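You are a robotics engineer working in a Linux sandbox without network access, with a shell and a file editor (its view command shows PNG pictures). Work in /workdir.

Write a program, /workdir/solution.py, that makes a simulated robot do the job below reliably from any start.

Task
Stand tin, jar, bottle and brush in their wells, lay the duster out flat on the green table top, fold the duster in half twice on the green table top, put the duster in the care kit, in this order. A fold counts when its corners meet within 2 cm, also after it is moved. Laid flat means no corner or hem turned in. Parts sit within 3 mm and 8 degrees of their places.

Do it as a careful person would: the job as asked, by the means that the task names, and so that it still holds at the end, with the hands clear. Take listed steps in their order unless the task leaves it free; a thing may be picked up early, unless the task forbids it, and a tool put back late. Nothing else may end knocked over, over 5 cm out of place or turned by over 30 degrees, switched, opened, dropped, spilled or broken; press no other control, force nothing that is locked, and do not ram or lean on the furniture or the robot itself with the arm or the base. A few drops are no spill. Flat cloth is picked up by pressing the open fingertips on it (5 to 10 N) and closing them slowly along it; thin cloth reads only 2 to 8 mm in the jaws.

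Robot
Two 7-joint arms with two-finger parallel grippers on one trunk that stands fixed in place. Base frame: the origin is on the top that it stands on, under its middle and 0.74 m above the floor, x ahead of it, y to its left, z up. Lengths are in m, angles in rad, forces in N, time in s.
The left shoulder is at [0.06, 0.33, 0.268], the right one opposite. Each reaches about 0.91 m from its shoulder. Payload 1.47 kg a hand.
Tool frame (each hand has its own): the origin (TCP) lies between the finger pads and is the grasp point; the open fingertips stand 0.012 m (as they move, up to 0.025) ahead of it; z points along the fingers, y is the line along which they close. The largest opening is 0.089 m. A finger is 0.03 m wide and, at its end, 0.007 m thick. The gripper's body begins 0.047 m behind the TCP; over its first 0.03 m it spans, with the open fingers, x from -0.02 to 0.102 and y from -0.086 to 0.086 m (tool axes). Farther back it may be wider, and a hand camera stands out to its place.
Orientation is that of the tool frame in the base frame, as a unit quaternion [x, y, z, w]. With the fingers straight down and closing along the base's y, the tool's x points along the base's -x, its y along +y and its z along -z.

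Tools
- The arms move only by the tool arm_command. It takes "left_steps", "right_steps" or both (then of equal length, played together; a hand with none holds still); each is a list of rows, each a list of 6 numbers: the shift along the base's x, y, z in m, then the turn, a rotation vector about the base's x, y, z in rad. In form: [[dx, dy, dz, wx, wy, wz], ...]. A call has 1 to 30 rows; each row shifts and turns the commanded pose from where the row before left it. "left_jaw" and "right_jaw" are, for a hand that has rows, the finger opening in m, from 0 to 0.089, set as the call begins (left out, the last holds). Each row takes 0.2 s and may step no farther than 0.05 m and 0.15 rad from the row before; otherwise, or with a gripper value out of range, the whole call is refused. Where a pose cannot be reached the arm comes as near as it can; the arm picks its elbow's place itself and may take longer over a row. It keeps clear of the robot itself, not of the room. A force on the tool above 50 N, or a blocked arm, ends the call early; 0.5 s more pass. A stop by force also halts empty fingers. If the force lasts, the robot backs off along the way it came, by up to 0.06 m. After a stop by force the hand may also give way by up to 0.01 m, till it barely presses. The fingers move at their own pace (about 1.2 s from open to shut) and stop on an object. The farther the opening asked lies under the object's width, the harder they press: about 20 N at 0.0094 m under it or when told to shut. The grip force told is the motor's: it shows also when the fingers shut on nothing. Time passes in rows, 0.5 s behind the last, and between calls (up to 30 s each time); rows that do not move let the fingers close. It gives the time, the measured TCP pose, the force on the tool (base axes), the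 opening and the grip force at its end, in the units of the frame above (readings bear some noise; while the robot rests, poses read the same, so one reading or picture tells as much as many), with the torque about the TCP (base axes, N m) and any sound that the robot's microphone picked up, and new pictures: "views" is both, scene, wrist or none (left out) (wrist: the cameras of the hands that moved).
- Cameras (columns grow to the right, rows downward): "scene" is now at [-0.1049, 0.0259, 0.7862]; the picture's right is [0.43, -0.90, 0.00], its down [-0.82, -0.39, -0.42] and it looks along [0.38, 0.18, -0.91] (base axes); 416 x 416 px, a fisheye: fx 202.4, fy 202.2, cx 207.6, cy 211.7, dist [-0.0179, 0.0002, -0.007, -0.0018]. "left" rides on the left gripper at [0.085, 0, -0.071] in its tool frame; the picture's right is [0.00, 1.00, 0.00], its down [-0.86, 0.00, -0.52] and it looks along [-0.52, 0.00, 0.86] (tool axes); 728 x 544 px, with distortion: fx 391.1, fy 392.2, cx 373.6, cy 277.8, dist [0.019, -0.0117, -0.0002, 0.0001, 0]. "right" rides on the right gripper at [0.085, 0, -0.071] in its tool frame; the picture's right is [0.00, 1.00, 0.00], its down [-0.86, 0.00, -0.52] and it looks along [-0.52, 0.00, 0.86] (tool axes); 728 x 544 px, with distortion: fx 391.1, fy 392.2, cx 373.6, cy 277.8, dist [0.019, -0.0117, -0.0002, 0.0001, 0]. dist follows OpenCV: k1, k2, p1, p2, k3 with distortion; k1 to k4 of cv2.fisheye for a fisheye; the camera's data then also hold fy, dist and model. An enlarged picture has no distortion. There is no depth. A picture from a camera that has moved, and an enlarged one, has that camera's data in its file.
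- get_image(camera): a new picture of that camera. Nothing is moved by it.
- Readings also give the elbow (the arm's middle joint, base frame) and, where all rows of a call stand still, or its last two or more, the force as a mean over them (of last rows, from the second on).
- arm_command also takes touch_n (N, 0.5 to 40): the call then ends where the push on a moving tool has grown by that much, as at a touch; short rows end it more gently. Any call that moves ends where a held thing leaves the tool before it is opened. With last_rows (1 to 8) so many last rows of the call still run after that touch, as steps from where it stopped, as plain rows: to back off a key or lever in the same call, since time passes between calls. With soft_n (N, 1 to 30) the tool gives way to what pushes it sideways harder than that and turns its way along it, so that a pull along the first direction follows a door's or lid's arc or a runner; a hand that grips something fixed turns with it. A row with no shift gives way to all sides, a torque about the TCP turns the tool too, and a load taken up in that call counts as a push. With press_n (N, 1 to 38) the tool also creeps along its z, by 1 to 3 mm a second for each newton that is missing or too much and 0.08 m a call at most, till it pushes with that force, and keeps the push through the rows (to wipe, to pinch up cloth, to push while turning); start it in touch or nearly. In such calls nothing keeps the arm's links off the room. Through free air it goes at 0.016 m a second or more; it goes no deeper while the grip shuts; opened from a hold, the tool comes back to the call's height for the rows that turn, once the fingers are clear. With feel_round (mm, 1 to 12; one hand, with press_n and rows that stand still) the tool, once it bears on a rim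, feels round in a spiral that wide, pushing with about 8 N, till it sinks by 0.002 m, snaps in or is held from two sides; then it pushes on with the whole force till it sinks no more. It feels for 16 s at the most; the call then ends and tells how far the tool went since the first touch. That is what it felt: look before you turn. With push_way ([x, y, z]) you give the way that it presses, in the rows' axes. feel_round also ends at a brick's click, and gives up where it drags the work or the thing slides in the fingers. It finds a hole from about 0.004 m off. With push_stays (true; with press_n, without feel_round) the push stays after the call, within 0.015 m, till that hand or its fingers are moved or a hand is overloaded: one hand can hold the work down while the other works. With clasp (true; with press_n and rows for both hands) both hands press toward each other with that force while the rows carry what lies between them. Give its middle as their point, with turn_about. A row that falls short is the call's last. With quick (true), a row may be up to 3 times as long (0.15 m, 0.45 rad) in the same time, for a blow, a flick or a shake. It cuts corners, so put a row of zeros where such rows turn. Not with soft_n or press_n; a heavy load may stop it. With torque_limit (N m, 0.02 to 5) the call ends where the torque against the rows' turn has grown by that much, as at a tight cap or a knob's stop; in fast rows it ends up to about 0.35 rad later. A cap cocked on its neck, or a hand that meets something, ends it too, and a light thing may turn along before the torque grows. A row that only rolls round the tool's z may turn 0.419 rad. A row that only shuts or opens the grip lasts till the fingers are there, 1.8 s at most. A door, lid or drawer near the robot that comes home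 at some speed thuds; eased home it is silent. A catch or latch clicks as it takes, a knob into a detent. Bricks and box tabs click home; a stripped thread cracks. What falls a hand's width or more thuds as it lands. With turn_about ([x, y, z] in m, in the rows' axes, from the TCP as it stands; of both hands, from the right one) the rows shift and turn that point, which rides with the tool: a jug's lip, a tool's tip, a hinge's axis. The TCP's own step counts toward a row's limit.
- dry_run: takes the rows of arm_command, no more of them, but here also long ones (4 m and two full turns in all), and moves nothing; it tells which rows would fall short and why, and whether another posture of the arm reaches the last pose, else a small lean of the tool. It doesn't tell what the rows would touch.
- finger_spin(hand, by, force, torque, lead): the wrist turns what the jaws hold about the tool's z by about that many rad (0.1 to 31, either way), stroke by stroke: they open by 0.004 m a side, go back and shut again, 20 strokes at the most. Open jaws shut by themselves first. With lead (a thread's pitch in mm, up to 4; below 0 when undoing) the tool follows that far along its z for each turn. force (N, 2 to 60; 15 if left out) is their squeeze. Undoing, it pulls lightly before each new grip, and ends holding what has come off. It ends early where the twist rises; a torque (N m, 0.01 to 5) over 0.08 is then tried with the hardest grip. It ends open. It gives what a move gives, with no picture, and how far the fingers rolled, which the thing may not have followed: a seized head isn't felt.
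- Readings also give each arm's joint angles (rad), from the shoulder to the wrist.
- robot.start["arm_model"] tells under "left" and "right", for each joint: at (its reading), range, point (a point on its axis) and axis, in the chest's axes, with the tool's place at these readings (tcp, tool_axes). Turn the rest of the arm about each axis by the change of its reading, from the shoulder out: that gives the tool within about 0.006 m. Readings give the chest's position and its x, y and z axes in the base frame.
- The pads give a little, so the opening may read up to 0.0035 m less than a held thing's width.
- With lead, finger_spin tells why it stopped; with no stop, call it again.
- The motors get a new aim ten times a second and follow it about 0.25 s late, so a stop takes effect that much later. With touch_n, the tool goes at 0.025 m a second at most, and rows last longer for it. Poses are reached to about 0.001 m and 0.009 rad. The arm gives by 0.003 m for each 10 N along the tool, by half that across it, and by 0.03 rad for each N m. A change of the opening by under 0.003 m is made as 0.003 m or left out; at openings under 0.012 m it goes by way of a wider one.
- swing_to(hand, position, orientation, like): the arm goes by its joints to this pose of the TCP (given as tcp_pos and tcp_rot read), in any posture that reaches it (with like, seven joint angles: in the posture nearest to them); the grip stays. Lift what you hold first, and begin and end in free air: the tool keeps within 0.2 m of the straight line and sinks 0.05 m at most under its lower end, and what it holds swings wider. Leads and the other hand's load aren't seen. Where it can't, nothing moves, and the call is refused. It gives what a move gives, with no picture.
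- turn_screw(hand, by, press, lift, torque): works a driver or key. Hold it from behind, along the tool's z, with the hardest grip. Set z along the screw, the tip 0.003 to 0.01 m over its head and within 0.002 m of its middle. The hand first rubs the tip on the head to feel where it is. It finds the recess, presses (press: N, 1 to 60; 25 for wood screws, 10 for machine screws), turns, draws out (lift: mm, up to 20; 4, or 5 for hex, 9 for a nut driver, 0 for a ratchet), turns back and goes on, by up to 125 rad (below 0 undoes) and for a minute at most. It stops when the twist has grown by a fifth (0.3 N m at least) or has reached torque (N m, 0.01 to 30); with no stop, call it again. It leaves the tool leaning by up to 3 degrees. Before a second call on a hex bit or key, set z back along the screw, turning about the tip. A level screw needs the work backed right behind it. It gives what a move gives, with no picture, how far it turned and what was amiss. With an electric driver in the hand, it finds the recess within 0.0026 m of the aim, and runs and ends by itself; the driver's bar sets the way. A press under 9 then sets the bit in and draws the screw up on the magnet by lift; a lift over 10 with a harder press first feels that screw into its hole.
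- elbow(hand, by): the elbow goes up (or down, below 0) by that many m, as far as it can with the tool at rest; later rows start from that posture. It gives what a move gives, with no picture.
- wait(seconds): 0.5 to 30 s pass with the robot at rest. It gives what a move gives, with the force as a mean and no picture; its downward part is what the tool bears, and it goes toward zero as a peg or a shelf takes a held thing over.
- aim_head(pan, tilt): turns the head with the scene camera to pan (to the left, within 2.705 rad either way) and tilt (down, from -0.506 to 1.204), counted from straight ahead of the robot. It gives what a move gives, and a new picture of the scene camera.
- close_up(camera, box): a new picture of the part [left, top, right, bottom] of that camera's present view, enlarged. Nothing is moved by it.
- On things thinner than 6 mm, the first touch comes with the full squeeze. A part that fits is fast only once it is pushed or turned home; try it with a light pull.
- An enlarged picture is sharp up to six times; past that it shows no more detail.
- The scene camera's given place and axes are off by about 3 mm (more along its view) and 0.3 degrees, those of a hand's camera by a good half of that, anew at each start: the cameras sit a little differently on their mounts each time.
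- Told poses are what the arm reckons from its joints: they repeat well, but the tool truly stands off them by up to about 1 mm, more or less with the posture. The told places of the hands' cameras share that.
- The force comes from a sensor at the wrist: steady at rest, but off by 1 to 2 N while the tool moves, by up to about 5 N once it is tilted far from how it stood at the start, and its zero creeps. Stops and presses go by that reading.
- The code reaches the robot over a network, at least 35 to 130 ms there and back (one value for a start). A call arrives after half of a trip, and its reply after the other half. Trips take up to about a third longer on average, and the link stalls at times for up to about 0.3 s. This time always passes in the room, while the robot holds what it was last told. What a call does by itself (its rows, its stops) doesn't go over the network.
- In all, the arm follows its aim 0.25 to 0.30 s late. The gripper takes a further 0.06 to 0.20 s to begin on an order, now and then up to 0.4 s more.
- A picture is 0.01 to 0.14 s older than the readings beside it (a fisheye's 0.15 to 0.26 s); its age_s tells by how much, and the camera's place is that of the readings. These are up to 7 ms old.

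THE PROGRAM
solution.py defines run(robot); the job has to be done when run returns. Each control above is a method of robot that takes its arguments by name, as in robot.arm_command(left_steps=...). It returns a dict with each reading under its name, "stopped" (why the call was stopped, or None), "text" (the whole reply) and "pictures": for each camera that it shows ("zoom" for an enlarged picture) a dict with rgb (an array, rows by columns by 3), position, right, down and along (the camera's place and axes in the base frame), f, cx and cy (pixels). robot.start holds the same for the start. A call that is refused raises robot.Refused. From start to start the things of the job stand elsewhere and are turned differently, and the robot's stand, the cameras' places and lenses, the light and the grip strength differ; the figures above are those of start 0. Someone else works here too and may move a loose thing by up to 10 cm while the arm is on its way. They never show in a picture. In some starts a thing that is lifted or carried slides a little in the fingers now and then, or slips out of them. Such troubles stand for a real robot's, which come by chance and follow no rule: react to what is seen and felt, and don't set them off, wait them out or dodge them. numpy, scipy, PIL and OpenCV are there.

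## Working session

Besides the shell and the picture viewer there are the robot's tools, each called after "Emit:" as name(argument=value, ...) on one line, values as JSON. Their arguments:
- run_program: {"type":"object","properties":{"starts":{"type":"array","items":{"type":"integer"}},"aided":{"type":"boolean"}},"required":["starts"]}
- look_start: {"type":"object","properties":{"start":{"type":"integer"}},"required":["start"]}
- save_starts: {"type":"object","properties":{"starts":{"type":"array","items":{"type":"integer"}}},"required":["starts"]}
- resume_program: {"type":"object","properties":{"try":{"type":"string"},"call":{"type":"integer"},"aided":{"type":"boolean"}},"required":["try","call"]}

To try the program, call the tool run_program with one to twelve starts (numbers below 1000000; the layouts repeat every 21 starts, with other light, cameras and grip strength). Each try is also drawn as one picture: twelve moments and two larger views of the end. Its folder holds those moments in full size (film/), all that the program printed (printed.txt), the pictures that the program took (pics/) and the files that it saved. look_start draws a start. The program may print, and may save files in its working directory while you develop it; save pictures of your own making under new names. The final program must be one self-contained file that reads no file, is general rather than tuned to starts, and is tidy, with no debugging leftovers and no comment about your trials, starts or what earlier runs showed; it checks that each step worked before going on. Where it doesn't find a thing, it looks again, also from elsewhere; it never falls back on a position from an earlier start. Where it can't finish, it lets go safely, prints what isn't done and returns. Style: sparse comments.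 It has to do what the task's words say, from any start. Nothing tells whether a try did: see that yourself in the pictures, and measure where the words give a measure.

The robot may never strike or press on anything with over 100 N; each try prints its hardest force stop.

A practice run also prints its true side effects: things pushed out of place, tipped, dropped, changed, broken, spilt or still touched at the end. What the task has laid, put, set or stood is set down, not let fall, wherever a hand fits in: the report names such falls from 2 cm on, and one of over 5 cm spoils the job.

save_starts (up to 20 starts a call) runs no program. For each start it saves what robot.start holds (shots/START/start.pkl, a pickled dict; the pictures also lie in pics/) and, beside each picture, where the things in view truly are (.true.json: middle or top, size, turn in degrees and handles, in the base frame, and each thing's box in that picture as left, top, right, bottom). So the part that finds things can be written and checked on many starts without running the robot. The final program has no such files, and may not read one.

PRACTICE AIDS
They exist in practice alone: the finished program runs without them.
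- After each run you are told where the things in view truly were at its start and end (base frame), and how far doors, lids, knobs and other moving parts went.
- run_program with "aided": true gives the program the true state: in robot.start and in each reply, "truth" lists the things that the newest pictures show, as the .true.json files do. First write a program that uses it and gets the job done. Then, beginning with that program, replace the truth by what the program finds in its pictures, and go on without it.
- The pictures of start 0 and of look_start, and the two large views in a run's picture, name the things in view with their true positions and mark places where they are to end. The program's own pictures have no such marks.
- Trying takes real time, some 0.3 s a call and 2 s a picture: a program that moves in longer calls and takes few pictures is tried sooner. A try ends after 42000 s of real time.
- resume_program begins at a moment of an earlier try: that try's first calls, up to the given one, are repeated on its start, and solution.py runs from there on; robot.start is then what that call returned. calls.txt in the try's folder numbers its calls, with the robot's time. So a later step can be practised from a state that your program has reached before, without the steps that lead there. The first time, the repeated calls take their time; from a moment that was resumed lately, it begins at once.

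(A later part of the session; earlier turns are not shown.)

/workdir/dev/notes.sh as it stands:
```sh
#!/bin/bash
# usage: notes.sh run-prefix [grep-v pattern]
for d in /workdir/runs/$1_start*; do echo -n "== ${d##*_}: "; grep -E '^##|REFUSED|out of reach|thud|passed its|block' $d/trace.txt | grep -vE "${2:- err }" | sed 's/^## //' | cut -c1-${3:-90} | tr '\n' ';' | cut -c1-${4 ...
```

```bash
cd /workdir && cat src/30_rig.py src/40_view.py
```

```text
KIT_HALF, KIT_TOP = np.array([0.1525, 0.102]), 0.03
TRAY, TRAY_HALF, TRAY_FLOOR = np.array([0.0505, 0.0]), np.array([0.095, 0.095]), 0.005
INSERT, INSERT_HALF, INSERT_TOP = np.array([-0.0985, 0.0]), np.array([0.047, 0.095]), 0.024
WELL_FLOOR, WELL_PLAY = 0.012, 0.00075


class Rig:
    """The robot, with what is known of the room and moves that keep clear of it."""

    def __init__(self, robot):
        self.robot, self.state = robot, dict(robot.start)
        chest = np.array(self.state["chest position"])
        self.arms = {h: Arm(self.state["arm_model"][h], chest) for h in HANDS}
        self.aims = {hand: self.pose(hand) for hand in HANDS}
        self.table = None
        self.kit = None
        self.things = {}

    def call(self, name, **arguments):
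        reply = getattr(self.robot, name)(**arguments)
        self.state.update(reply)
        if "clock" in reply:
            for hand in HANDS:
                self.follow(hand, reply.get("stopped") or "press_n" in arguments)
        if "passed its limit" in reply["text"]:
            hand = "left" if "(left hand)" in reply["text"] else "right"
            self.things[f"bump {len(self.things)}"] = hand_spheres(*self.pose(hand), self.opening(hand))
            raise Retry(f"the {hand} hand met something")
        return reply

    def follow(self, hand, lost):
        """Rows add to the commanded pose, and the readings scatter round it: keep a mean."""
        (p, R), (now, S) = self.aims[hand], self.pose(hand)
        turn = rotvec_of(S @ R.T)
        share = 1.0 if lost or norm(now - p) > 0.0025 or norm(turn) > 0.02 else 0.25
        self.aims[hand] = p + share * (now - p), turned(share * turn) @ R

    def pose(self, hand):
        return np.array(self.state[hand + "_tcp_pos"]), Rotation.from_quat(self.state[hand + "_tcp_rot"]).as_matrix()

    def joints(self, hand):
        return np.array(self.state[hand + "_joint angles"])

    def opening(self, hand):
        return self.state[hand + "_opening"]

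    def force(self, hand):
        return np.array(self.state[hand + "_contact_force"])

    def ground(self, s):
        """Height of what lies under each sphere."""
        if self.kit is None:
            return np.zeros(len(s))
        where, r = local(s, self.kit), s[:, 3:]
        height = np.where((np.abs(where) < KIT_HALF + r).all(1), KIT_TOP, 0.0)
        height[(np.abs(where - TRAY) < TRAY_HALF - r).all(1)] = TRAY_FLOOR
        height[(np.abs(where - INSERT) < INSERT_HALF - r).all(1)] = INSERT_TOP
        return height

    def room(self, hand, q, opening, partner=None, ignore=None):
        """Spare clearance of a posture, below zero where it is too near to anything."""
        arm = self.arms[hand]
        upper, lower, tool = arm.spheres(q, opening)
        if partner is None:
            partner = self.body(other(hand))
        moving = np.vstack([upper[5:], lower, tool])
        things = [s for name, s in self.things.items() if name != ignore]
        return min((arm.slack(q) - 0.04) / 10,
                   self.table[3] - 0.005 - (moving[:, 1] + moving[:, 3]).max(),
                   (tool[:, :2] - tool[:, 3:] - [-0.06, min(self.table[2], -0.4) - 0.11]).min(),
                   self.table[1] + 0.12 - (tool[:, 0] + tool[:, 3]).max(),
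                   gap(moving, TRUNK) - 0.015, gap(moving, partner) - 0.015,
                   gap(np.vstack([lower[-4:], tool]), upper[:9]) - 0.008,
                   gap(tool, np.vstack(things)) - 0.004 if things else 1.0,
                   (tool[:, 2] - tool[:, 3] * 0.9 - self.ground(tool)).min() + 0.002,
                   (lower[:, 2] - lower[:, 3]).min() - 0.05)

    def body(self, hand, q=None, opening=None):
        return np.vstack(self.arms[hand].spheres(self.joints(hand) if q is None else q,
                                                 self.opening(hand) if opening is None else opening))

    def trace(self, hand, q, poses, opening, partner=None, ignore=None):
        """The postures along a path, or None if one is out of reach or too near to something."""
        partner = self.body(other(hand)) if partner is None else partner
        floor, postures = min(0.0, self.room(hand, q, opening, partner, ignore) - 0.001), []
        for p, R in poses:
            q = self.arms[hand].converge(q, p, R)
            if q is None or self.room(hand, q, opening, partner, ignore) < floor:
                return None
            postures.append(q)
        return postures

    def postures(self, hand, p, R, opening, partner=None, ignore=None):
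        for swivel in (0.3, 0.55, 0.0, 0.8, -0.3) if hand == "left" else (0.0, -0.35, 0.35, -0.7, 0.7):
            q = self.arms[hand].posture(p, R, swivel)
            if q is None:
                return
            if self.room(hand, q, opening, partner, ignore) >= 0:
                yield q

    def glide(self, paths, jaws=None, **options):
        """Follow poses with one hand or both; a shorter path waits at its end."""
        count = max(len(path) for path in paths.values())
        for first in range(0, count, 30):
            arguments = {hand + "_jaw": float(w) for hand, w in (jaws or {}).items() if first == 0}
            for hand, path in paths.items():
                chain = [self.aims[hand]] + (path + path[-1:] * count)[first:min(first + 30, count)]
                rows = np.array([np.r_[b[0] - a[0], rotvec_of(b[1] @ a[1].T)] for a, b in zip(chain, chain[1:])])
                rows[0] /= max(1.0, norm(rows[0, :3]) / 0.0495, norm(rows[0, 3:]) / 0.149)
                arguments[hand + "_steps"], self.aims[hand] = rows.tolist(), chain[-1]
            reply = self.call("arm_command", **arguments, **options)
            if reply["stopped"]:
                break
        return reply

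    def move(self, hand, p, R=None, step=0.04, jaw=None, **options):
        start = self.aims[hand]
        path = line(start, (np.asarray(p, float), start[1] if R is None else R), step=step)
        return self.glide({hand: path}, None if jaw is None else {hand: jaw}, **options)

    def shift(self, hand, by, **options):
        return self.move(hand, self.aims[hand][0] + by, **options)

    def set_jaws(self, jaws, rows=1, **options):
        arguments = {hand + "_steps": [STILL] * rows for hand in jaws}
        return self.call("arm_command", **arguments, **{hand + "_jaw": float(w) for hand, w in jaws.items()}, **options)

    def arrived(self, hand, p, R, within=0.006):
        now = self.pose(hand)
        return norm(now[0] - p) < within and norm(rotvec_of(now[1] @ R.T)) < 0.06

    def travel(self, hand, p, R, jaw=None, suits=lambda q: True, height=0.14):
        """Take an empty hand to a pose, in a posture that suits what is to follow. False if there is no way."""
        p, arm = np.asarray(p, float), self.arms[hand]
        if self.go_straight(hand, p, R, jaw, suits, height) or self.go_by_joints(hand, p, R, jaw, suits):
            return True
        for bearing in (arm.bearing(self.pose(hand)[0]), arm.bearing(p), -0.2 * arm.side):
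            hub = at(arm.shoulder[:2] + 0.36 * heading(bearing), 0.25), down(bearing)
            if self.go_straight(hand, *hub) or self.go_by_joints(hand, *hub):
                if self.go_straight(hand, p, R, jaw, suits, height) or self.go_by_joints(hand, p, R, jaw, suits):
                    return True
        return False

    def go_straight(self, hand, p, R, jaw=None, suits=lambda q: True, height=0.14):
        start, opening = self.pose(hand), max(self.opening(hand), jaw or 0.0)
        near = norm(start[0][:2] - p[:2]) < 0.03 and norm(rotvec_of(R @ start[1].T)) < 0.4
        for level, long_way in itertools.product((0.0,) * near + (height, height + 0.08), (False, True)):
            top = max(level, min(start[0][2], p[2]))
            stops = [(at(start[0], top), start[1])] * bool(start[0][2] < top - 0.005)
            stops += [(at(p, top), R)] * bool(p[2] < top - 0.005)
            path = line(start, *stops, (p, R), long_way=long_way)
            postures = self.trace(hand, self.joints(hand), path, opening)
            if postures and self.room(hand, postures[-1], jaw or opening) >= 0 and suits(postures[-1]):
                self.glide({hand: path}, None if jaw is None else {hand: jaw})
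                return self.arrived(hand, p, R) and suits(self.joints(hand))
        return False

    def go_by_joints(self, hand, p, R, jaw=None, suits=lambda q: True):
        opening = jaw or self.opening(hand)
        for level in (0.17, 0.24, 0.32):
            top = (at(p, max(p[2], level)), R)
            descent = line(top, (p, R))
            for q in self.postures(hand, *top, opening):
                postures = self.trace(hand, q, descent, opening)
                if postures and suits(postures[-1]) and self.swing(hand, q, *top, level):
                    if self.trace(hand, self.joints(hand), descent, opening):
                        self.move(hand, p, R, jaw=jaw)
                        return self.arrived(hand, p, R) and suits(self.joints(hand))
        return False

    def swing(self, hand, goal, p, R, level):
        start, opening, partner = self.pose(hand), self.opening(hand), self.body(other(hand))
        rise = line(start, (at(start[0], max(start[0][2], level)), start[1]))
        postures = self.trace(hand, self.joints(hand), rise, opening)
        if not postures:
            return False
        q, arm = postures[-1], self.arms[hand]
        floor = min(0.0, self.room(hand, q, opening) - 0.002)
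        for t in np.linspace(0, 1, 14):
            between = q + t * (goal - q)
            if self.room(hand, between, opening, partner) < floor or arm.fk(between)[0][2] < 0.13:
                return False
        if start[0][2] < level - 0.005:
            self.glide({hand: rise})
        try:
            self.call("swing_to", hand=hand, position=p.tolist(), like=goal.tolist(),
                      orientation=Rotation.from_matrix(R).as_quat().tolist())
        except self.robot.Refused:
            return False
        return self.arrived(hand, p, R)


# ---------------------------------------------------------------- pictures

TABLE_GREEN = np.float32([112, 140, 117])
# Bands of log(red / green), log(blue / green) and brightness, once the table has been given its true colour.
COLOURS = {
    "table": ((-0.40, -0.11), (-0.36, -0.03), (45, 230)),
    "cream": ((0.00, 0.18), (-0.42, -0.11), (50, 330)),
    "well": ((0.00, 0.40), (-0.70, -0.10), (15, 200)),
    "leather": ((0.18, 1.00), (-0.50, 0.00), (10, 150)),
    "label": ((-0.07, 0.09), (-0.17, 0.02), (150, 330)),
    "white": ((-0.11, 0.09), (-0.20, 0.08), (90, 330)),
    "black": ((-0.15, 0.15), (-0.20, 0.20), (-20, 145)),
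    "yellow": ((-0.04, 0.24), (-1.60, -0.36), (105, 330)),
    "amber": ((0.35, 1.50), (-2.00, -0.40), (15, 125)),
    "band": ((-1.60, -0.30), (-0.70, -0.10), (15, 150)),
    "wood": ((0.095, 0.30), (-0.50, -0.18), (100, 330)),
    "tan": ((0.01, 0.30), (-0.50, -0.12), (100, 330)),
    "orange": ((0.24, 1.20), (-2.50, -0.52), (30, 330)),
}


def within(value, band, soft):
    return np.clip(np.minimum(value - band[0], band[1] - value) / soft + 0.5, 0, 1)


class View:
    def __init__(self, picture, mount=np.zeros(6)):
        axes = Rotation.from_matrix(np.array([picture[k] for k in ("right", "down", "along")]).T).as_matrix()
        self.eye, self.axes = picture["position"] + axes @ mount[:3], axes @ turned(mount[3:])
        self.focal = np.array([picture["f"], picture.get("fy", picture["f"])])
        self.centre = np.array([picture["cx"], picture["cy"]])
        self.dist, self.fisheye = picture.get("dist", np.zeros(5)), picture.get("model") == "fisheye"
        rgb = picture["rgb"].astype(np.float32) + 1
        green = (rgb[..., 1] > 1.1 * rgb[..., 0]) & (rgb[..., 1] > 1.04 * rgb[..., 2]) & (rgb[..., 1] > 70) \
            & (rgb[..., 1] < 1.5 * rgb[..., 0])
        self.gain = TABLE_GREEN / np.median(rgb[green], 0) if green.mean() > 0.01 else np.ones(3, np.float32)
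        self.rgb = rgb * self.gain
        self.grey, self.red = self.rgb.mean(2), 3 * (self.rgb[..., 0] - self.rgb[..., 1])
        r, g, b = cv2.split(cv2.GaussianBlur(self.rgb, (0, 0), 0.7))
        self.tones = np.log(r / g), np.log(b / g), (r + g + b) / 3
        self.maps, self.clear = {"any": np.ones_like(self.grey)}, np.ones_like(self.grey)

    def behind(self, spheres):
        """The same view, with what these spheres hide left out."""
        view, turns = copy.copy(self), np.linspace(0, 2 * np.pi, 12, endpoint=False)[:, None]
        view.clear = self.clear.copy()
        for sphere in spheres:
            way = sphere[:3] - self.eye
            if norm(way) > 1.2 * sphere[3] and way @ self.axes[:, 2] > 0.3 * norm(way):
                a = unit(np.cross(way, self.axes[:, 0] + 0.01))
                rim = sphere[:3] + 1.1 * sphere[3] * (np.cos(turns) * a + np.sin(turns) * np.cross(unit(way), a))
                cv2.fillConvexPoly(view.clear, self.project(rim).clip(-3000, 3000).round().astype(np.int32), 0.0)
        return view

    def colour(self, name):
        if name not in self.maps:
            if name.startswith("not "):
                self.maps[name] = 1 - self.colour(name[4:])
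            else:
                bands = zip(self.tones, COLOURS[name], (0.05, 0.07, 30))
                self.maps[name] = np.prod([within(*band) for band in bands], 0)
        return self.maps[name]

    def project(self, points):
        c, k = (np.asarray(points, float) - self.eye) @ self.axes, self.dist
        if self.fisheye:
            r = np.hypot(c[..., :1], c[..., 1:2]) + 1e-12
            t = np.minimum(np.arctan2(r, c[..., 2:]), 1.6)
            n = c[..., :2] / r * t * np.polyval([k[3], k[2], k[1], k[0], 1], t * t)
        else:
            n = c[..., :2] / np.maximum(c[..., 2:], 1e-4)
            r2 = np.minimum((n * n).sum(-1, keepdims=True), 2.5)
            tangential = np.array([k[3], k[2]])
            n = n * (np.polyval([k[4], k[1], k[0], 1], r2) + 2 * (n @ tangential)[..., None]) + r2 * tangential
        return n * self.focal + self.centre

    def pixels(self, image, uv, outside=0.0):
        shape = uv.shape[:-1]
        flat = np.clip(uv.reshape(-1, 2), -9, 9999).astype(np.float32)
        padded = np.resize(flat, (len(flat) // 512 + 1, 512, 2))
        values = cv2.remap(image, padded, None, cv2.INTER_LINEAR, borderValue=outside)
        return values.reshape((-1,) + image.shape[2:])[:len(flat)].reshape(shape + image.shape[2:])

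    def sample(self, name, points):
        """How far the points have this colour, and how far they are in sight."""
        uv = self.project(points)
        seen = self.pixels(self.clear, uv)
        return self.pixels(self.colour(name), uv) * seen, seen


class Edge:
    """A line on a thing, with the way to its brighter (or redder) side and the colours on either side."""

    def __init__(self, points, toward, bright, dark, shown=True, red=False):
        keep = np.broadcast_to(shown, len(points))
        self.points, self.along = points[keep], unit(np.gradient(points, axis=0))[keep]
        self.toward = np.broadcast_to(toward, points.shape)[keep]
        self.bright, self.dark, self.red = bright, dark, red

    def seek(self, view, p, R, reach):
        """Model points in sight, their normals in the picture, where the edge lies and whether it was found."""
        world = self.points @ R.T + p
        uv = view.project(world)
        along = unit(view.project(world + 1e-4 * self.along @ R.T) - uv)
        normal = perp(along)
        normal *= np.sign(((view.project(world + 1e-4 * self.toward @ R.T) - uv) * normal).sum(1))[:, None]
        offsets = np.arange(-reach - 4, reach + 4.1, 0.5)
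        across = uv[:, None] + offsets[:, None] * normal[:, None]
        clear = view.pixels(view.clear, across)[:, np.abs(offsets) <= 4].min(1) > 0.99
        profile = sum(view.pixels(view.red if self.red else view.grey, across + k * along[:, None]) for k in (-1.5, 0, 1.5)) / 3
        stroke = self.dark == "stroke"
        slope = ndimage.gaussian_filter1d(profile, 2.0, axis=1, order=1 + stroke, mode="nearest") * (1 + 3 * stroke)
        probe = int(np.clip(0.004 * view.focal[0] / norm(world[0] - view.eye), 4, 6))
        score = np.sqrt(np.maximum(slope, 0)) * np.roll(view.pixels(view.colour(self.bright), across), -probe, 1)
        score *= np.roll(view.pixels(view.colour(self.bright if stroke else self.dark), across), probe, 1)
        score *= (slope >= np.roll(slope, 1, 1)) & (slope >= np.roll(slope, -1, 1)) & (np.abs(offsets) <= reach)
        best = (score * (1 - 0.4 * np.abs(offsets) / reach)).argmax(1).clip(1, len(offsets) - 2)
        rows = np.arange(len(uv))
        a, b, c = (slope[rows, best + k] for k in (-1, 0, 1))
        offset = offsets[best] + 0.25 * np.clip((a - c) / (a - 2 * b + c - 1e-9), -1, 1)
        found = (score[rows, best] > 0.6) & (b > 0.8)
        return [v[clear] for v in (self.points, normal, uv + offset[:, None] * normal, found)]


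def fit_edges(view, model, p, R, spread, reaches=(14, 6, 3), axes=np.eye(3)):
    """Refine a pose by a model's edges. Gives the pose, the share of edge points in sight that agree, their count."""
    def pose(x):
        return p + axes @ x[:3], turned(axes @ x[3:]) @ R

    def misses(x):
        q, S = pose(x)
        return ((view.project(points[found] @ S.T + q) - targets[found]) * normals[found]).sum(1)

    x, spread = np.zeros(6), np.asarray(spread, float)
    for reach in reaches:
        q, S = pose(x)
        parts = [edge.seek(view, q, S, reach) for edge in model((view.eye - q) @ S) if len(edge.points)]
        points, normals, targets, found = (np.concatenate(part) for part in zip(*parts))
        if found.sum() < 8:
            return p, R, 0.0, 0
        for _ in range(6):
            miss = misses(x)
            J = np.array([(misses(x + 1e-6 * e) - miss) / 1e-6 for e in np.eye(6)]).T
            weight = 1 / (miss ** 2 + (reach / 5) ** 2)
            x = x - np.linalg.solve(J.T * weight @ J + np.diag(spread ** -2), J.T * weight @ miss + x / spread ** 2)
    agree = int((np.abs(misses(x)) < 1.5).sum())
    return *pose(x), agree / len(found), agree


def plan_grid(centre, half, cell):
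    steps = [np.arange(-round(h / cell), round(h / cell) + 1) * cell for h in np.broadcast_to(half, 2)]
    return np.stack(np.meshgrid(*steps, indexing="ij"), -1) + centre


def match(view, patches, size, yaws, grid, base=0.0, count=3):
    """The best places (score, x, y, yaw) for a pattern of patches, each given as (height, colour, outline test)."""
    cell = grid[1, 0, 0] - grid[0, 0, 0]
    offsets, score = plan_grid(0.0, size, cell), np.ones((len(yaws),) + grid.shape[:2], np.float32)
    for z, colour, covers in patches:
        hits, seen = view.sample(colour, at(grid, base + z))
        for k, yaw in enumerate(yaws):
            kernel = covers(local(offsets, np.array([0, 0, yaw]))).astype(np.float32)
            hit, shown = (cv2.filter2D(m, -1, kernel / kernel.sum(), borderType=cv2.BORDER_CONSTANT) for m in (hits, seen))
            score[k] *= np.maximum(hit, 0) / np.maximum(shown, 0.6)
    best, places = score.max(0), []
    for _ in range(count):
        i = np.unravel_index(best.argmax(), best.shape)
        places.append((float(best[i]), np.r_[grid[i], yaws[score[:, i[0], i[1]].argmax()]]))
        best[np.linalg.norm(grid - grid[i], axis=-1) < 0.025] = 0
    return places
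```

```bash
cd /workdir && cat src/45_models.py src/50_lookout.py
```

```text
# ---------------------------------------------------------------- the things, each in its own frame

def ring(radius, z, count=60):
    out = at(heading(np.linspace(0, 2 * np.pi, count, endpoint=False)).T, 0.0)
    return radius * out + z * UP, out


def rounded_box(half, corner, z, spacing=0.002):
    centres = (np.array(half) - corner) * np.array([[1, 1], [-1, 1], [-1, -1], [1, -1]])
    points, normals = [], []
    for k, (centre, following) in enumerate(zip(centres, np.roll(centres, -1, 0))):
        out = heading((k + np.linspace(0, 1, 7)) * np.pi / 2).T
        run = np.linspace(centre, following, int(norm(centre - following) / spacing) + 2)[1:-1]
        points += [centre + corner * out, run + corner * out[-1]]
        normals += [out, np.tile(out[-1], (len(run), 1))]
    return at(np.vstack(points), z), at(np.vstack(normals), 0.0)


def facing(points, normals, eye, least=0.2):
    return (unit(at(eye - points, 0.0)) * normals).sum(1) > least


def annulus(inner, outer):
    return lambda p: np.abs(np.linalg.norm(p, axis=-1) - (inner + outer) / 2) <= (outer - inner) / 2


def box(half, centre=0.0):
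    return lambda p: (np.abs(p - centre) <= half).all(-1)


def frame(half, width):
    return lambda p: box(np.add(half, width))(p) & ~box(half)(p)


def tin_edges(eye):
    return [Edge(*ring(0.0205, 0.02835), "label", "stroke")]


def jar_edges(eye):
    disc, out = ring(0.01715, 0.0423)
    edges = [Edge(disc, -out, "yellow", "not yellow")]
    if norm(eye[:2]) > 0.35 * eye[2]:
        for radius, z, way in ((0.02035, 0.0299, -UP), (0.0205, 0.0018, UP)):
            points = ring(radius, z)[0]
            edges.append(Edge(points, way, "amber", "not amber", facing(points, out, eye, 0.5), red=True))
    return edges


def bottle_edges(eye):
    neck, out = ring(0.00937, 0.0679, 40)
    edges = [Edge(neck, -UP, "white", "black", facing(neck, out, eye))]
    if norm(eye[:2]) < 0.25 * eye[2]:
        shoulder, out = ring(0.017, 0.057)
        return edges + [Edge(shoulder, -out, "white", "not white")]
    for z, way in ((0.016, -UP), (0.0498, UP)):
        points, out = ring(0.01724, z)
        edges.append(Edge(points, way, "white", "band", facing(points, out, eye, 0.4)))
    for side in (-1, 1):
        out = at(heading(angle_of(eye) + side * np.arccos(0.00937 / max(norm(eye[:2]), 0.01))), 0.0)
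        edges.append(Edge(0.00937 * out + np.linspace(0.07, 0.08, 6)[:, None] * UP, out, "not black", "black"))
    return edges


def brush_edges(eye):
    top, out = rounded_box((0.03755, 0.017), 0.0084, 0.0358)
    low = at(top, 0.0182)
    return [Edge(top, -out, "tan", "any", ~facing(top, out, eye, -0.05), red=True),
            Edge(low, UP - out, "tan", "not wood", facing(low, out, eye, 0.05))]


class Item:
    def __init__(self, name, width, length, height, well, tip, edges, patches, bars):
        self.name, self.width, self.length, self.height = name, width, length, height
        self.well, self.tip, self.edges, self.patches = np.array(well), tip, edges, patches
        self.round, self.beads = width == length, beads(*bars)
        self.yaws = np.zeros(1) if self.round else np.arange(0, np.pi, np.pi / 18)

    def spheres(self, p, R):
        return np.c_[self.beads[:, :3] @ R.T + p, self.beads[:, 3]]


def hoop(radius, z, bead):
    return [(p, p, bead, 1) for p in ring(radius - bead, z, 10)[0]]


ITEMS = [
    Item("tin", 0.052, 0.052, 0.028, (-0.0865, -0.062), 0.017, tin_edges,
         [(0.028, "label", annulus(0, 0.022)), (0.028, "not label", annulus(0.029, 0.035))],
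         hoop(0.026, 0.009, 0.009) + hoop(0.026, 0.02, 0.009) + [((0, 0, 0.014), (0, 0, 0.014), 0.014, 1)]),
    Item("jar", 0.041, 0.041, 0.042, (-0.0765, 0.064), 0.023, jar_edges,
         [(0.042, "yellow", annulus(0, 0.016)), (0.042, "not yellow", annulus(0.02, 0.026))],
         hoop(0.0205, 0.009, 0.009) + hoop(0.0205, 0.034, 0.009) + [((0, 0, 0.021), (0, 0, 0.021), 0.0205, 1)]),
    Item("bottle", 0.034, 0.034, 0.084, (-0.1225, 0.066), 0.033, bottle_edges,
         [(0.083, "black", annulus(0, 0.007)), (0.061, "white", annulus(0.011, 0.0155)),
          (0.058, "not white", annulus(0.021, 0.027))],
         [((0, 0, 0.015), (0, 0, 0.051), 0.0175, 4), ((0, 0, 0.068), (0, 0, 0.076), 0.0105, 2)]),
    Item("brush", 0.034, 0.075, 0.036, (-0.0985, 0.001), 0.021, brush_edges,
         [(0.036, "wood", box((0.034, 0.014))), (0.03, "not wood", frame((0.042, 0.022), 0.008))],
         [((-0.029, y, z), (0.029, y, z), 0.0095, 6) for y in (-0.008, 0.008) for z in (0.009, 0.027)]),
]


def in_well(p, spare=0.0):
    return np.any([annulus(0, item.width / 2 + spare)(p - item.well) if item.round else
                   box((item.length / 2 + spare, item.width / 2 + spare), item.well)(p) for item in ITEMS], 0)


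KIT_PATCHES = [(TRAY_FLOOR, "cream", box(TRAY_HALF - 0.012, TRAY)),
               (0.028, "leather", frame(KIT_HALF - 0.008, 0.009)),
               (0.028, "leather", box((0.004, 0.09), (-0.048, 0))),
               (INSERT_TOP, "cream", lambda p: box(INSERT_HALF - 0.004, INSERT)(p) & ~in_well(p, 0.002))]


def kit_edges(eye, filled=()):
    rim, out = rounded_box(KIT_HALF, 0.015, KIT_TOP - 0.0001, 0.004)
    foot, straight = at(rim - 0.0005 * out, 0.0), np.abs(out).max(1) > 0.999
    edges = [Edge(rim, -out, "leather", "table", straight & ~facing(rim, out, eye, -0.03), red=True),
             Edge(foot, UP, "leather", "table", straight & facing(foot, out, eye, 0.03), red=True)]
    for item in (item for item in ITEMS if item.name not in filled):
        if item.round:
            (points, out), shown = ring(item.width / 2 + WELL_PLAY, INSERT_TOP, 48), True
        else:
            points, out = rounded_box(np.array([item.length, item.width]) / 2 + WELL_PLAY, 1e-4, INSERT_TOP, 0.003)
            shown = np.abs(out).max(1) > 0.999
        edges.append(Edge(points + at(item.well, 0.0), out, "cream", "well", shown))
    for centre, half, floor in ((INSERT, INSERT_HALF, INSERT_TOP), (TRAY, TRAY_HALF, TRAY_FLOOR)):
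        corners = centre + half * np.array([[-1, -1], [1, -1], [1, 1], [-1, 1]])
        for start, end in zip(corners, np.roll(corners, -1, 0)):
            inward = perp(unit(end - start))
            points = np.linspace(start, end, int(norm(end - start) / 0.004))[2:-2]
            edges.append(Edge(at(points, floor if (eye[:2] - start) @ inward > 0 else KIT_TOP), at(inward, 0.0),
                              "cream", "leather"))
    return edges


# ---------------------------------------------------------------- finding things

PARKED = {"left": ([0.36, 0.24, 0.33], down(0.0, 0.35)), "right": ([0.36, -0.3, 0.33], down(0.0, 0.35))}
OUTLOOKS = [("right", [0.33, -0.2, 0.42], down(0.0, 0.05)), ("right", [0.33, -0.2, 0.36], down(0.0, 0.6)),
            ("right", [0.27, -0.06, 0.33], down(0.6, 0.1)), ("right", [0.3, -0.36, 0.3], down(-0.2, -0.1)),
            ("left", [0.36, 0.2, 0.38], down(0.0, 0.1)), ("right", [0.45, -0.2, 0.3], down(1.2, 0.3)),
            ("right", [0.4, -0.25, 0.3], down(-1.2, 0.3))]


class Lookout(Rig):
    def __init__(self, robot):
        super().__init__(robot)
        self.poses, self.filled, self.mounts = {}, set(), {}
        self.cloth, self.green = np.zeros((0, 2)), False

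    def view(self, reply, camera):
        view = View(reply["pictures"][camera], self.mounts.get(camera, np.zeros(6)))
        return view.behind(np.vstack([self.body(hand) for hand in HANDS] + [TRUNK]))

    def look(self, camera):
        return self.view(self.call("get_image", camera=camera), camera)

    def extend_table(self, view):
        grid = plan_grid([0.3, 0.0], 0.8, 0.005)
        self.green = self.green | ndimage.binary_opening(view.sample("table", at(grid, 0.0))[0] > 0.7, iterations=3)
        labels = ndimage.label(ndimage.binary_dilation(self.green, iterations=10))[0] * self.green
        points = grid[self.green & (labels == np.bincount(labels[self.green], minlength=1).argmax())]
        if len(points) > 4000:
            self.table = np.percentile(points, [0.3, 99.7], axis=0).T.ravel()

    def find_table(self):
        self.extend_table(self.view(self.state, "scene"))
        for pan in (0.0, 0.7, -0.7):
            if self.table is None:
                self.extend_table(self.view(self.call("aim_head", pan=pan, tilt=1.15), "scene"))
        if self.table is None:
            raise GiveUp("the green table top is not in sight")

    def table_grid(self, cell):
        x0, x1, y0, y1 = self.table
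        return plan_grid([(x0 + x1) / 2, (y0 + y1) / 2], [(x1 - x0) / 2 + 0.02, (y1 - y0) / 2 + 0.02], cell)

    def park(self, hand):
        return self.arrived(hand, *PARKED[hand], 0.02) or self.travel(hand, *PARKED[hand])

    def outlook(self, hand, p, R):
        parked = self.park(other(hand))
        if not self.travel(hand, p, R) or not parked:
            self.park(other(hand))
            self.travel(hand, p, R)
        return self.look(hand)

    def fit_kit(self, view):
        """The kit's pose as this view has it, or None; the known pose follows."""
        view = view.behind([s for spheres in self.things.values() for s in spheres])

        def guesses():
            if self.kit is not None:
                yield self.kit
            for _, place in match(view, KIT_PATCHES, 0.19, np.arange(90) * np.pi / 45, self.table_grid(0.004)):
                yield place

        best = None, None, 0.6, 0
        for guess in guesses():
            fit = fit_edges(view, lambda eye: kit_edges(eye, self.filled), *upright(guess, guess[2]),
                            [0.01, 0.01, 0.005, 0.005, 0.005, 0.1], (16, 16, 8, 4, 3))
            if fit[2] > best[2] and fit[3] > 45:
                best = fit
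            if best[2] > 0.8:
                break
        p, R = best[:2]
        if p is None:
            return None
        self.kit = np.r_[p[:2], angle_of(R[:, 0])]
        for item in (item for item in ITEMS if item.name in self.filled):
            self.note(item, upright(placed(item.well, self.kit), self.kit[2], WELL_FLOOR))
        return p, R

    def calibrate(self, hand, spot):
        """Find how the hand's camera sits on its mount, from views of the kit with the wrist turned."""
        corners, sightings = at(INSERT / 2 + 0.1 * heading(np.arange(4) * np.pi / 2).T, INSERT_TOP), []
        for turn in (0.0, 1.4, -1.4):
            if self.travel(hand, at(spot, 0.19), down(self.arms[hand].bearing(spot) + turn)):
                view = self.look(hand)
                kit = self.fit_kit(view)
                if kit:
                    sightings.append((view, (corners @ kit[1].T + kit[0] - view.eye) @ view.axes))

        def misses(x):
            seen = [view.eye + (x[:3] + c @ turned(x[3:6]).T) @ view.axes.T for view, c in sightings]
            return np.r_[(np.array(seen) - placed(corners, x[6:])).ravel() / 0.0004, x[:6] / 0.003]

        if sightings:
            fit = least_squares(misses, np.r_[np.zeros(6), self.kit])
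            print('mount', (fit.x[:6] * 1000).round(1), len(sightings), np.abs(fit.fun[:-6]).max())
            if np.abs(fit.fun[:-6]).max() < 4:
                self.mounts[hand], self.kit = fit.x[:6], fit.x[6:]

    def note(self, item, pose):
        self.poses[item.name], self.things[item.name] = pose, item.spheres(*pose)

    def forget(self, item):
        self.poses.pop(item.name, None)
        self.things.pop(item.name, None)

    def find(self, view, item, grid):
        """Where the item stands upright in this view, on the table or in the kit; None if it is not seen."""
        best, pose = 0.0, None
        known = self.poses.get(item.name)
        places = match(view, item.patches, 0.06, item.yaws, grid, count=4)
        for score, place in places + ([(0.5, np.r_[known[0][:2], angle_of(known[1][:, 0])])] if known else []):
            if score < 0.2 or place[0] < 0.0:
                continue
            base = 0.0
            if self.kit is not None and box(KIT_HALF)(local(place[:2], self.kit)):
                base = WELL_FLOOR if box(INSERT_HALF, INSERT)(local(place[:2], self.kit)) else TRAY_FLOOR
            ray = at(place, item.height) - view.eye
            guess = upright(place[:2] + ray[:2] * base / ray[2], place[2], base)
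            p, R, share, count = fit_edges(view, item.edges, *guess, [0.005, 0.005, 0.003, 0.005, 0.005, 0.1], (10, 5, 3))
            if share > 0.6 and count >= 24 and share + 0.3 * score > best:
                best, pose = share + 0.3 * score, upright(p, angle_of(R[:, 0]), base)
        return pose

    def survey(self, wanted):
        """Look over the table till the kit and the wanted items are found."""
        missing = {item.name for item in wanted} | {"kit"}
        for number, outlook in enumerate(OUTLOOKS):
            view = self.outlook(*outlook)
            self.extend_table(view)
            if "kit" in missing and self.fit_kit(view):
                missing.remove("kit")
            for item in ITEMS:
                if item.name not in self.filled and (number == 0 or item.name in missing):
                    pose = self.find(view, item, self.table_grid(0.002))
                    if pose:
                        self.note(item, pose)
                        missing.discard(item.name)
            if number == 0:
                grid = self.table_grid(0.01)
                self.cloth = grid[ndimage.binary_opening(view.sample("orange", at(grid, 0.015))[0] > 0.5, iterations=2)]
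            if not missing:
                break
        return missing
```

```bash
cd /workdir && cat src/60_items.py harness.py solution.py notes.sh
```

```text
# ---------------------------------------------------------------- standing the items in their wells

def grasp_pose(item, pose, yaw, pitch):
    R = down(yaw, pitch)
    tip = pose[0] + max(item.tip - 0.004 * abs(pitch), 0.016) * UP
    return tip - tip_length(item.width) * R[:, 2], R


def hover_over(item, grasp):
    return grasp[0] + max(0.075, item.height + 0.005) * UP, grasp[1]


def grasps(rig, item, hand, pitch):
    """Ways (yaw, opening) to take the item at this pitch, the roomiest first."""
    pose, found = rig.poses[item.name], []
    bearing = rig.arms[hand].bearing(pose[0])
    yaws = bearing + np.arange(-7, 8) * 0.3 if item.round else angle_of(pose[1][:, 0]) + np.array([0, np.pi])
    for yaw, spare in itertools.product(yaws, (0.022, 0.012)):
        grasp = grasp_pose(item, pose, yaw, pitch)
        for q in rig.postures(hand, *grasp, item.width + spare, ignore=item.name):
            if rig.trace(hand, q, line(grasp, hover_over(item, grasp)), item.width + spare, ignore=item.name):
                room = min(rig.room(hand, q, item.width + spare + 0.01, ignore=item.name), 0.004)
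                found.append((room + 0.5 * spare - 0.001 * abs(wrap(yaw - bearing)), yaw, item.width + spare))
                break
    return [way[1:] for way in sorted(found, reverse=True)]


def take(rig, item, hand, yaw, pitch, jaw):
    """Close the fingers on the item; gives its pose in the tool's frame."""
    def reachable(q):
        return rig.trace(hand, q, line(hover, grasp), jaw, ignore=item.name) is not None

    grasp = grasp_pose(item, rig.poses[item.name], yaw, pitch)
    hover = hover_over(item, grasp)
    if not rig.travel(hand, *hover, jaw, reachable):
        return None
    before, view = rig.poses[item.name], rig.look(hand)
    pose = rig.find(view, item, plan_grid(before[0][:2], 0.15, 0.002))
    if pose is None:
        raise Retry(f"the {item.name} is not where it was")
    turn = 0.0 if item.round else wrap(2 * (angle_of(pose[1][:, 0]) - yaw)) / 2
    if norm(pose[0] - before[0]) > 0.015 or abs(turn) > 0.2:
        raise Retry(f"the {item.name} has moved")
    rig.note(item, pose)
    grasp = grasp_pose(item, pose, yaw + turn, pitch)
    over = grasp[0] + (item.height - item.tip + 0.02) * UP
    rig.move(hand, over, grasp[1])
    stopped = rig.move(hand, *grasp, step=0.005, touch_n=5)["stopped"]
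    if not stopped and not rig.arrived(hand, *grasp, 0.003):
        rig.move(hand, *hover, step=0.02)
        return None
    p, R, share, _ = fit_edges(rig.look(hand), item.edges, *pose, [0.004, 0.004, 0.004, 0.005, 0.005, 0.05])
    if stopped or share < 0.45 or abs((p - rig.pose(hand)[0]) @ grasp[1][:, 1]) > 0.007:
        rig.move(hand, *hover, step=0.02)
        raise Retry(f"the {item.name} is not between the fingers")
    rig.set_jaws({hand: item.width - 0.01})
    if not holds(rig, item, hand):
        let_go(rig, item, hand, 0.02)
        raise Retry(f"the {item.name} is not gripped squarely")
    p, R, share, _ = fit_edges(rig.look(hand), item.edges, p, R, [0.004, 0.004, 0.004, 0.005, 0.005, 0.05])
    rig.forget(item)
    return compose(inverse(rig.pose(hand)), (p, R))


def holds(rig, item, hand):
    return -0.004 < rig.opening(hand) - item.width < 0.002 and rig.state[hand + "_finger_force"] > 5


def let_go(rig, item, hand, spare):
    rig.set_jaws({hand: min(0.089, max(item.width, rig.opening(hand)) + spare)})
    rig.shift(hand, (item.height - item.tip + 0.004) * UP, step=0.008)
    rig.shift(hand, max(0.135 - rig.pose(hand)[0][2], 0.03) * UP)


def carry_path(rig, item, hand, grip, goal, q=None, start=None):
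    """A low way for the held item to a tool pose where it stands; the way ends above that pose."""
    start, q = (rig.pose(hand), rig.joints(hand)) if start is None else (start, q)
    foot, goal_foot = compose(start, grip)[0], compose(goal, grip)[0]
    others = np.vstack([s for name, s in rig.things.items() if name != item.name] + [TRUNK])
    others = np.vstack([others, np.c_[at(rig.cloth, 0.03), np.full(len(rig.cloth), 0.02)]])
    ahead = at(goal[0] - start[0], 0.0)
    aside, opening = np.cross(UP, unit(ahead)), item.width + 0.004
    bends = [(0.5, 0.0)] + [(t, s * d) for d in (0.05, 0.1, 0.15) for t in (0.5, 0.85, 0.15, 1.15) for s in (-1, 1)]
    for height, long_way, (t, shift) in itertools.product((0.006, 0.038, 0.048, 0.064, 0.108), (False, True), bends):
        rise, end = start[0] + max(height - foot[2], 0) * UP, goal[0] + (height - goal_foot[2]) * UP
        level = line((rise, start[1]), (end, goal[1]), step=0.02, turn=0.1, long_way=long_way)
        level = line((rise, start[1]), (end, goal[1]), step=(norm(ahead) + 1e-3) / (len(level) + 14 * abs(shift) / 0.15),
                     turn=0.1, long_way=long_way)
        s = np.arange(1, len(level) + 1) / len(level)
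        bend = (shift * aside + (t - 0.5) * ahead * (shift != 0)) * (4 * s * (1 - s))[:, None]
        level = [(p + b, R) for (p, R), b in zip(level, bend)]
        loads = [item.spheres(*compose(pose, grip)) for pose in level]
        if all(gap(load, others) > 0.005 and rig.ground(load + [0, 0, 0, 0.01]).max() < height - 0.003 for load in loads):
            path = line(start, (rise, start[1]), step=0.012) + level
            postures = rig.trace(hand, q, path, opening, ignore=item.name)
            if postures and rig.trace(hand, postures[-1], line(level[-1], goal, step=0.02), opening, ignore=item.name):
                return path
    return None


def well_poses(rig, item, grip, hand):
    """Tool poses that stand the held item in its well, the roomiest first."""
    found, well = [], placed(item.well, rig.kit)
    tool = inverse(grip)
    for quarter in range(0, 4, 1 if item.round else 2):
        yaw = rig.kit[2] + quarter * np.pi / 2
        if item.round:
            yaw -= angle_of(perp(tool[1][:2, 1]))
        goal = compose(upright(well, yaw, WELL_FLOOR), tool)
        for q in rig.postures(hand, *goal, item.width + 0.004, ignore=item.name):
            fingers = hand_spheres(*goal, item.width + 0.004)
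            room = min([gap(fingers, s) for name, s in rig.things.items() if name != item.name] + [0.012])
            across = abs(goal[1][:2, 1] @ heading(rig.kit[2]))
            turn = abs(wrap(angle_of(goal[1][:, 0]) - rig.arms[hand].bearing(well)))
            found.append((room + 0.01 * across * (item.name == "tin") - 0.001 * turn, goal))
            break
    return [goal for _, goal in sorted(found, key=lambda entry: -entry[0])]


def free_poses(rig, item, grip, hand):
    """Tool poses that stand the held item on a free spot where the right hand can take it from above."""
    spots, here = rig.table_grid(0.02).reshape(-1, 2), compose(rig.pose(hand), grip)
    x0, x1, y0, y1 = rig.table
    taken = np.vstack([s[:, :2] for s in rig.things.values()] + [rig.cloth, TRUNK[:4, :2]])
    room = np.minimum(cdist(spots, taken).min(1), (np.abs(local(spots, rig.kit)) - KIT_HALF).max(1) + 0.01)
    reach = np.linalg.norm(spots - rig.arms["right"].shoulder[:2], axis=1)
    usable = (room > 0.045) & (reach > 0.25) & (reach < 0.5) & (spots[:, 0] > 0.13) & (spots[:, 0] < x1 - 0.05) \
        & (spots[:, 1] > y0 + 0.05)
    cost = np.linalg.norm(spots - here[0][:2], axis=1) - 6 * np.minimum(room, 0.08)
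    arm, tool = rig.arms[hand], inverse(grip)
    for spot in spots[usable][np.argsort(cost[usable])][:12]:
        for offset in (0.0, 0.6, -0.6, 1.2, -1.2, 1.8, -1.8):
            goal = compose(upright(spot, arm.bearing(spot) + offset - angle_of(-perp(-tool[1][:2, 1]))), tool)
            if next(rig.postures(hand, *goal, item.width + 0.016), None) is not None:
                yield goal


def carry(rig, item, hand, grip, goals):
    for goal in goals:
        path = carry_path(rig, item, hand, grip, goal)
        if path:
            rig.glide({hand: path})
            if not holds(rig, item, hand):
                rig.move(hand, at(rig.pose(hand)[0], 0.15), step=0.02)
                raise Retry(f"the {item.name} slipped from the fingers")
            return rig.arrived(hand, *path[-1])
    return False


def set_down(rig, item, hand):
    p = rig.pose(hand)[0]
    rig.move(hand, at(p, tip_length(item.width) + 0.004), step=0.003, touch_n=3)
    let_go(rig, item, hand, 0.014)


def sight(rig, item, hand, grip):
    """From one picture, the kit's pose and the held item's pose in the tool's frame, where it may have slid."""
    view, tool = rig.look(hand), rig.pose(hand)
    fit = fit_edges(view, item.edges, *compose(tool, grip), [0.001, 0.0004, 0.001, 0.004, 0.02, 0.002], (5, 3, 2), tool[1])
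    if fit[2] < 0.8:
        for tilt, drop, aside in itertools.product((0.0, 0.15, -0.15), (0.0, 0.007), (0.0, 0.007, -0.007)):
            guess = compose(tool, compose((np.array([aside, 0, drop]), turned([0, tilt, 0])), grip))
            wide = fit_edges(view, item.edges, *guess, [0.005, 0.0005, 0.005, 0.004, 0.1, 0.002], (16, 8, 4, 2), tool[1])
            if wide[2] > fit[2] + 0.1 and wide[3] > fit[3]:
                fit = wide
    if fit[2] > 0.5:
        grip = compose(inverse(tool), fit[:2])
    print('   share', round(fit[2], 2), fit[3], (grip[0] * 1000).round(1), 'err ')
    rig.things[item.name] = item.spheres(*compose(tool, grip))
    kit = rig.fit_kit(view)
    rig.forget(item)
    return kit, grip


def insert(rig, item, hand, grip):
    """Line the held item up with its well by sight and lower it in. False if the kit is not under the hand."""
    for nudge in [np.zeros(2)] * 2 + [0.0008 * heading(a) for a in (1.6, 4.7, 0, 3.1)]:
        for height in (0.033, 0.029, 0.027, 0.027, 0.027):
            kit, grip = sight(rig, item, hand, grip)
            if not holds(rig, item, hand):
                raise Retry(f"the {item.name} slipped from the fingers")
            if kit is None:
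                return False
            foot, R = compose(inverse(kit), compose(rig.pose(hand), grip))
            print(item.name, 'err', ((foot - at(item.well, 0)) * 1000).round(2), 'lean', round(lean(R), 4), round(angle_of(R[:, 0]), 3))
            if norm(foot[:2] - item.well) > 0.012:
                return False
            yaw = angle_of(R[:, 0]) if item.round else np.pi * round(angle_of(R[:, 0]) / np.pi)
            aim = compose(compose(kit, upright(item.well + nudge, yaw, height)), inverse(grip))
            if height < 0.028 and foot[2] < 0.03 and norm(foot[:2] - item.well - nudge) < 0.0005 and lean(R) < 0.015:
                break
            rig.move(hand, *aim, step=0.004)
        top = rig.pose(hand)[0][2]
        rig.move(hand, aim[0] - (height - WELL_FLOOR + 0.004) * UP, aim[1], step=0.002, touch_n=4)
        depth = compose(inverse(kit), compose(rig.pose(hand), grip))[0][2]
        print('depth', round(depth, 4), rig.force(hand))
        if depth < WELL_FLOOR + 0.0025:
            return True
        rig.move(hand, at(rig.pose(hand)[0], top + 0.007), step=0.004)
    return False


def seated(rig, item, hand):
    view = rig.look(hand)
    rig.filled.add(item.name)
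    rig.note(item, upright(placed(item.well, rig.kit), rig.kit[2], WELL_FLOOR))
    kit = rig.fit_kit(view)
    if kit:
        p, R, share, _ = fit_edges(view, item.edges, *compose(kit, upright(item.well, 0.0, WELL_FLOOR)),
                                   [0.003, 0.003, 0.002, 0.05, 0.05, 0.05], (8, 5, 3))
        foot, R = compose(inverse(kit), (p, R))
        print('seated', ((foot - at(item.well, WELL_FLOOR)) * 1000).round(2), round(lean(R), 3), round(share, 2))
        if share > 0.4 and norm(foot - at(item.well, WELL_FLOOR)) < 0.003 and lean(R) < 0.08:
            return True
    rig.filled.remove(item.name)
    return False


def pick(rig, item):
    for hand, pitches in (("right", (0.0, -0.15, -0.3, -0.45, -0.6, 0.2)), ("left", (0.0, 0.25, -0.25, 0.5))):
        if hand == "left":
            rig.park("right")
        for pitch in pitches:
            for yaw, jaw in grasps(rig, item, hand, pitch)[:3]:
                taken = take(rig, item, hand, yaw, pitch, jaw)
                if taken:
                    print('took', item.name, hand, round(yaw, 2), pitch, round(jaw, 3))
                    return hand, pitch, taken
    raise Retry(f"no way to take the {item.name}")


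def stand_once(rig, item):
    if rig.survey([item]):
        raise Retry(f"the {item.name} or the kit is not in sight")
    if "right" not in rig.mounts:
        rig.calibrate("right", placed(INSERT / 2, rig.kit))
    hand, pitch, grip = pick(rig, item)
    try:
        for _ in range(3 if hand == "right" and abs(pitch) < 0.25 else 0):
            if not carry(rig, item, hand, grip, well_poses(rig, item, grip, hand)):
                break
            if insert(rig, item, hand, grip):
                let_go(rig, item, hand, 0.004)
                return seated(rig, item, hand)
    finally:
        if holds(rig, item, hand):
            carry(rig, item, hand, grip, free_poses(rig, item, grip, hand))
            set_down(rig, item, hand)
    return False


def stand(rig, item):
    for _ in range(8):
        try:
            if stand_once(rig, item):
                return
        except Retry as trouble:
            print(trouble)
    raise GiveUp(f"the {item.name} is not in its well")


import sys; sys.path.insert(0,'/workdir/dev')
import harness; harness.load(globals())
def run(robot):
    robot=harness.Spy(robot); g=Lookout(robot)
    g.find_table()
    harness.quiet(globals())
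    try:
        for item in ITEMS:
            robot.tag=item.name; stand(g,item)
    except GiveUp as e: print('GAVE UP',e)
    g.outlook(*OUTLOOKS[0])cat: harness.py: No such file or directory
cat: notes.sh: No such file or directory
```

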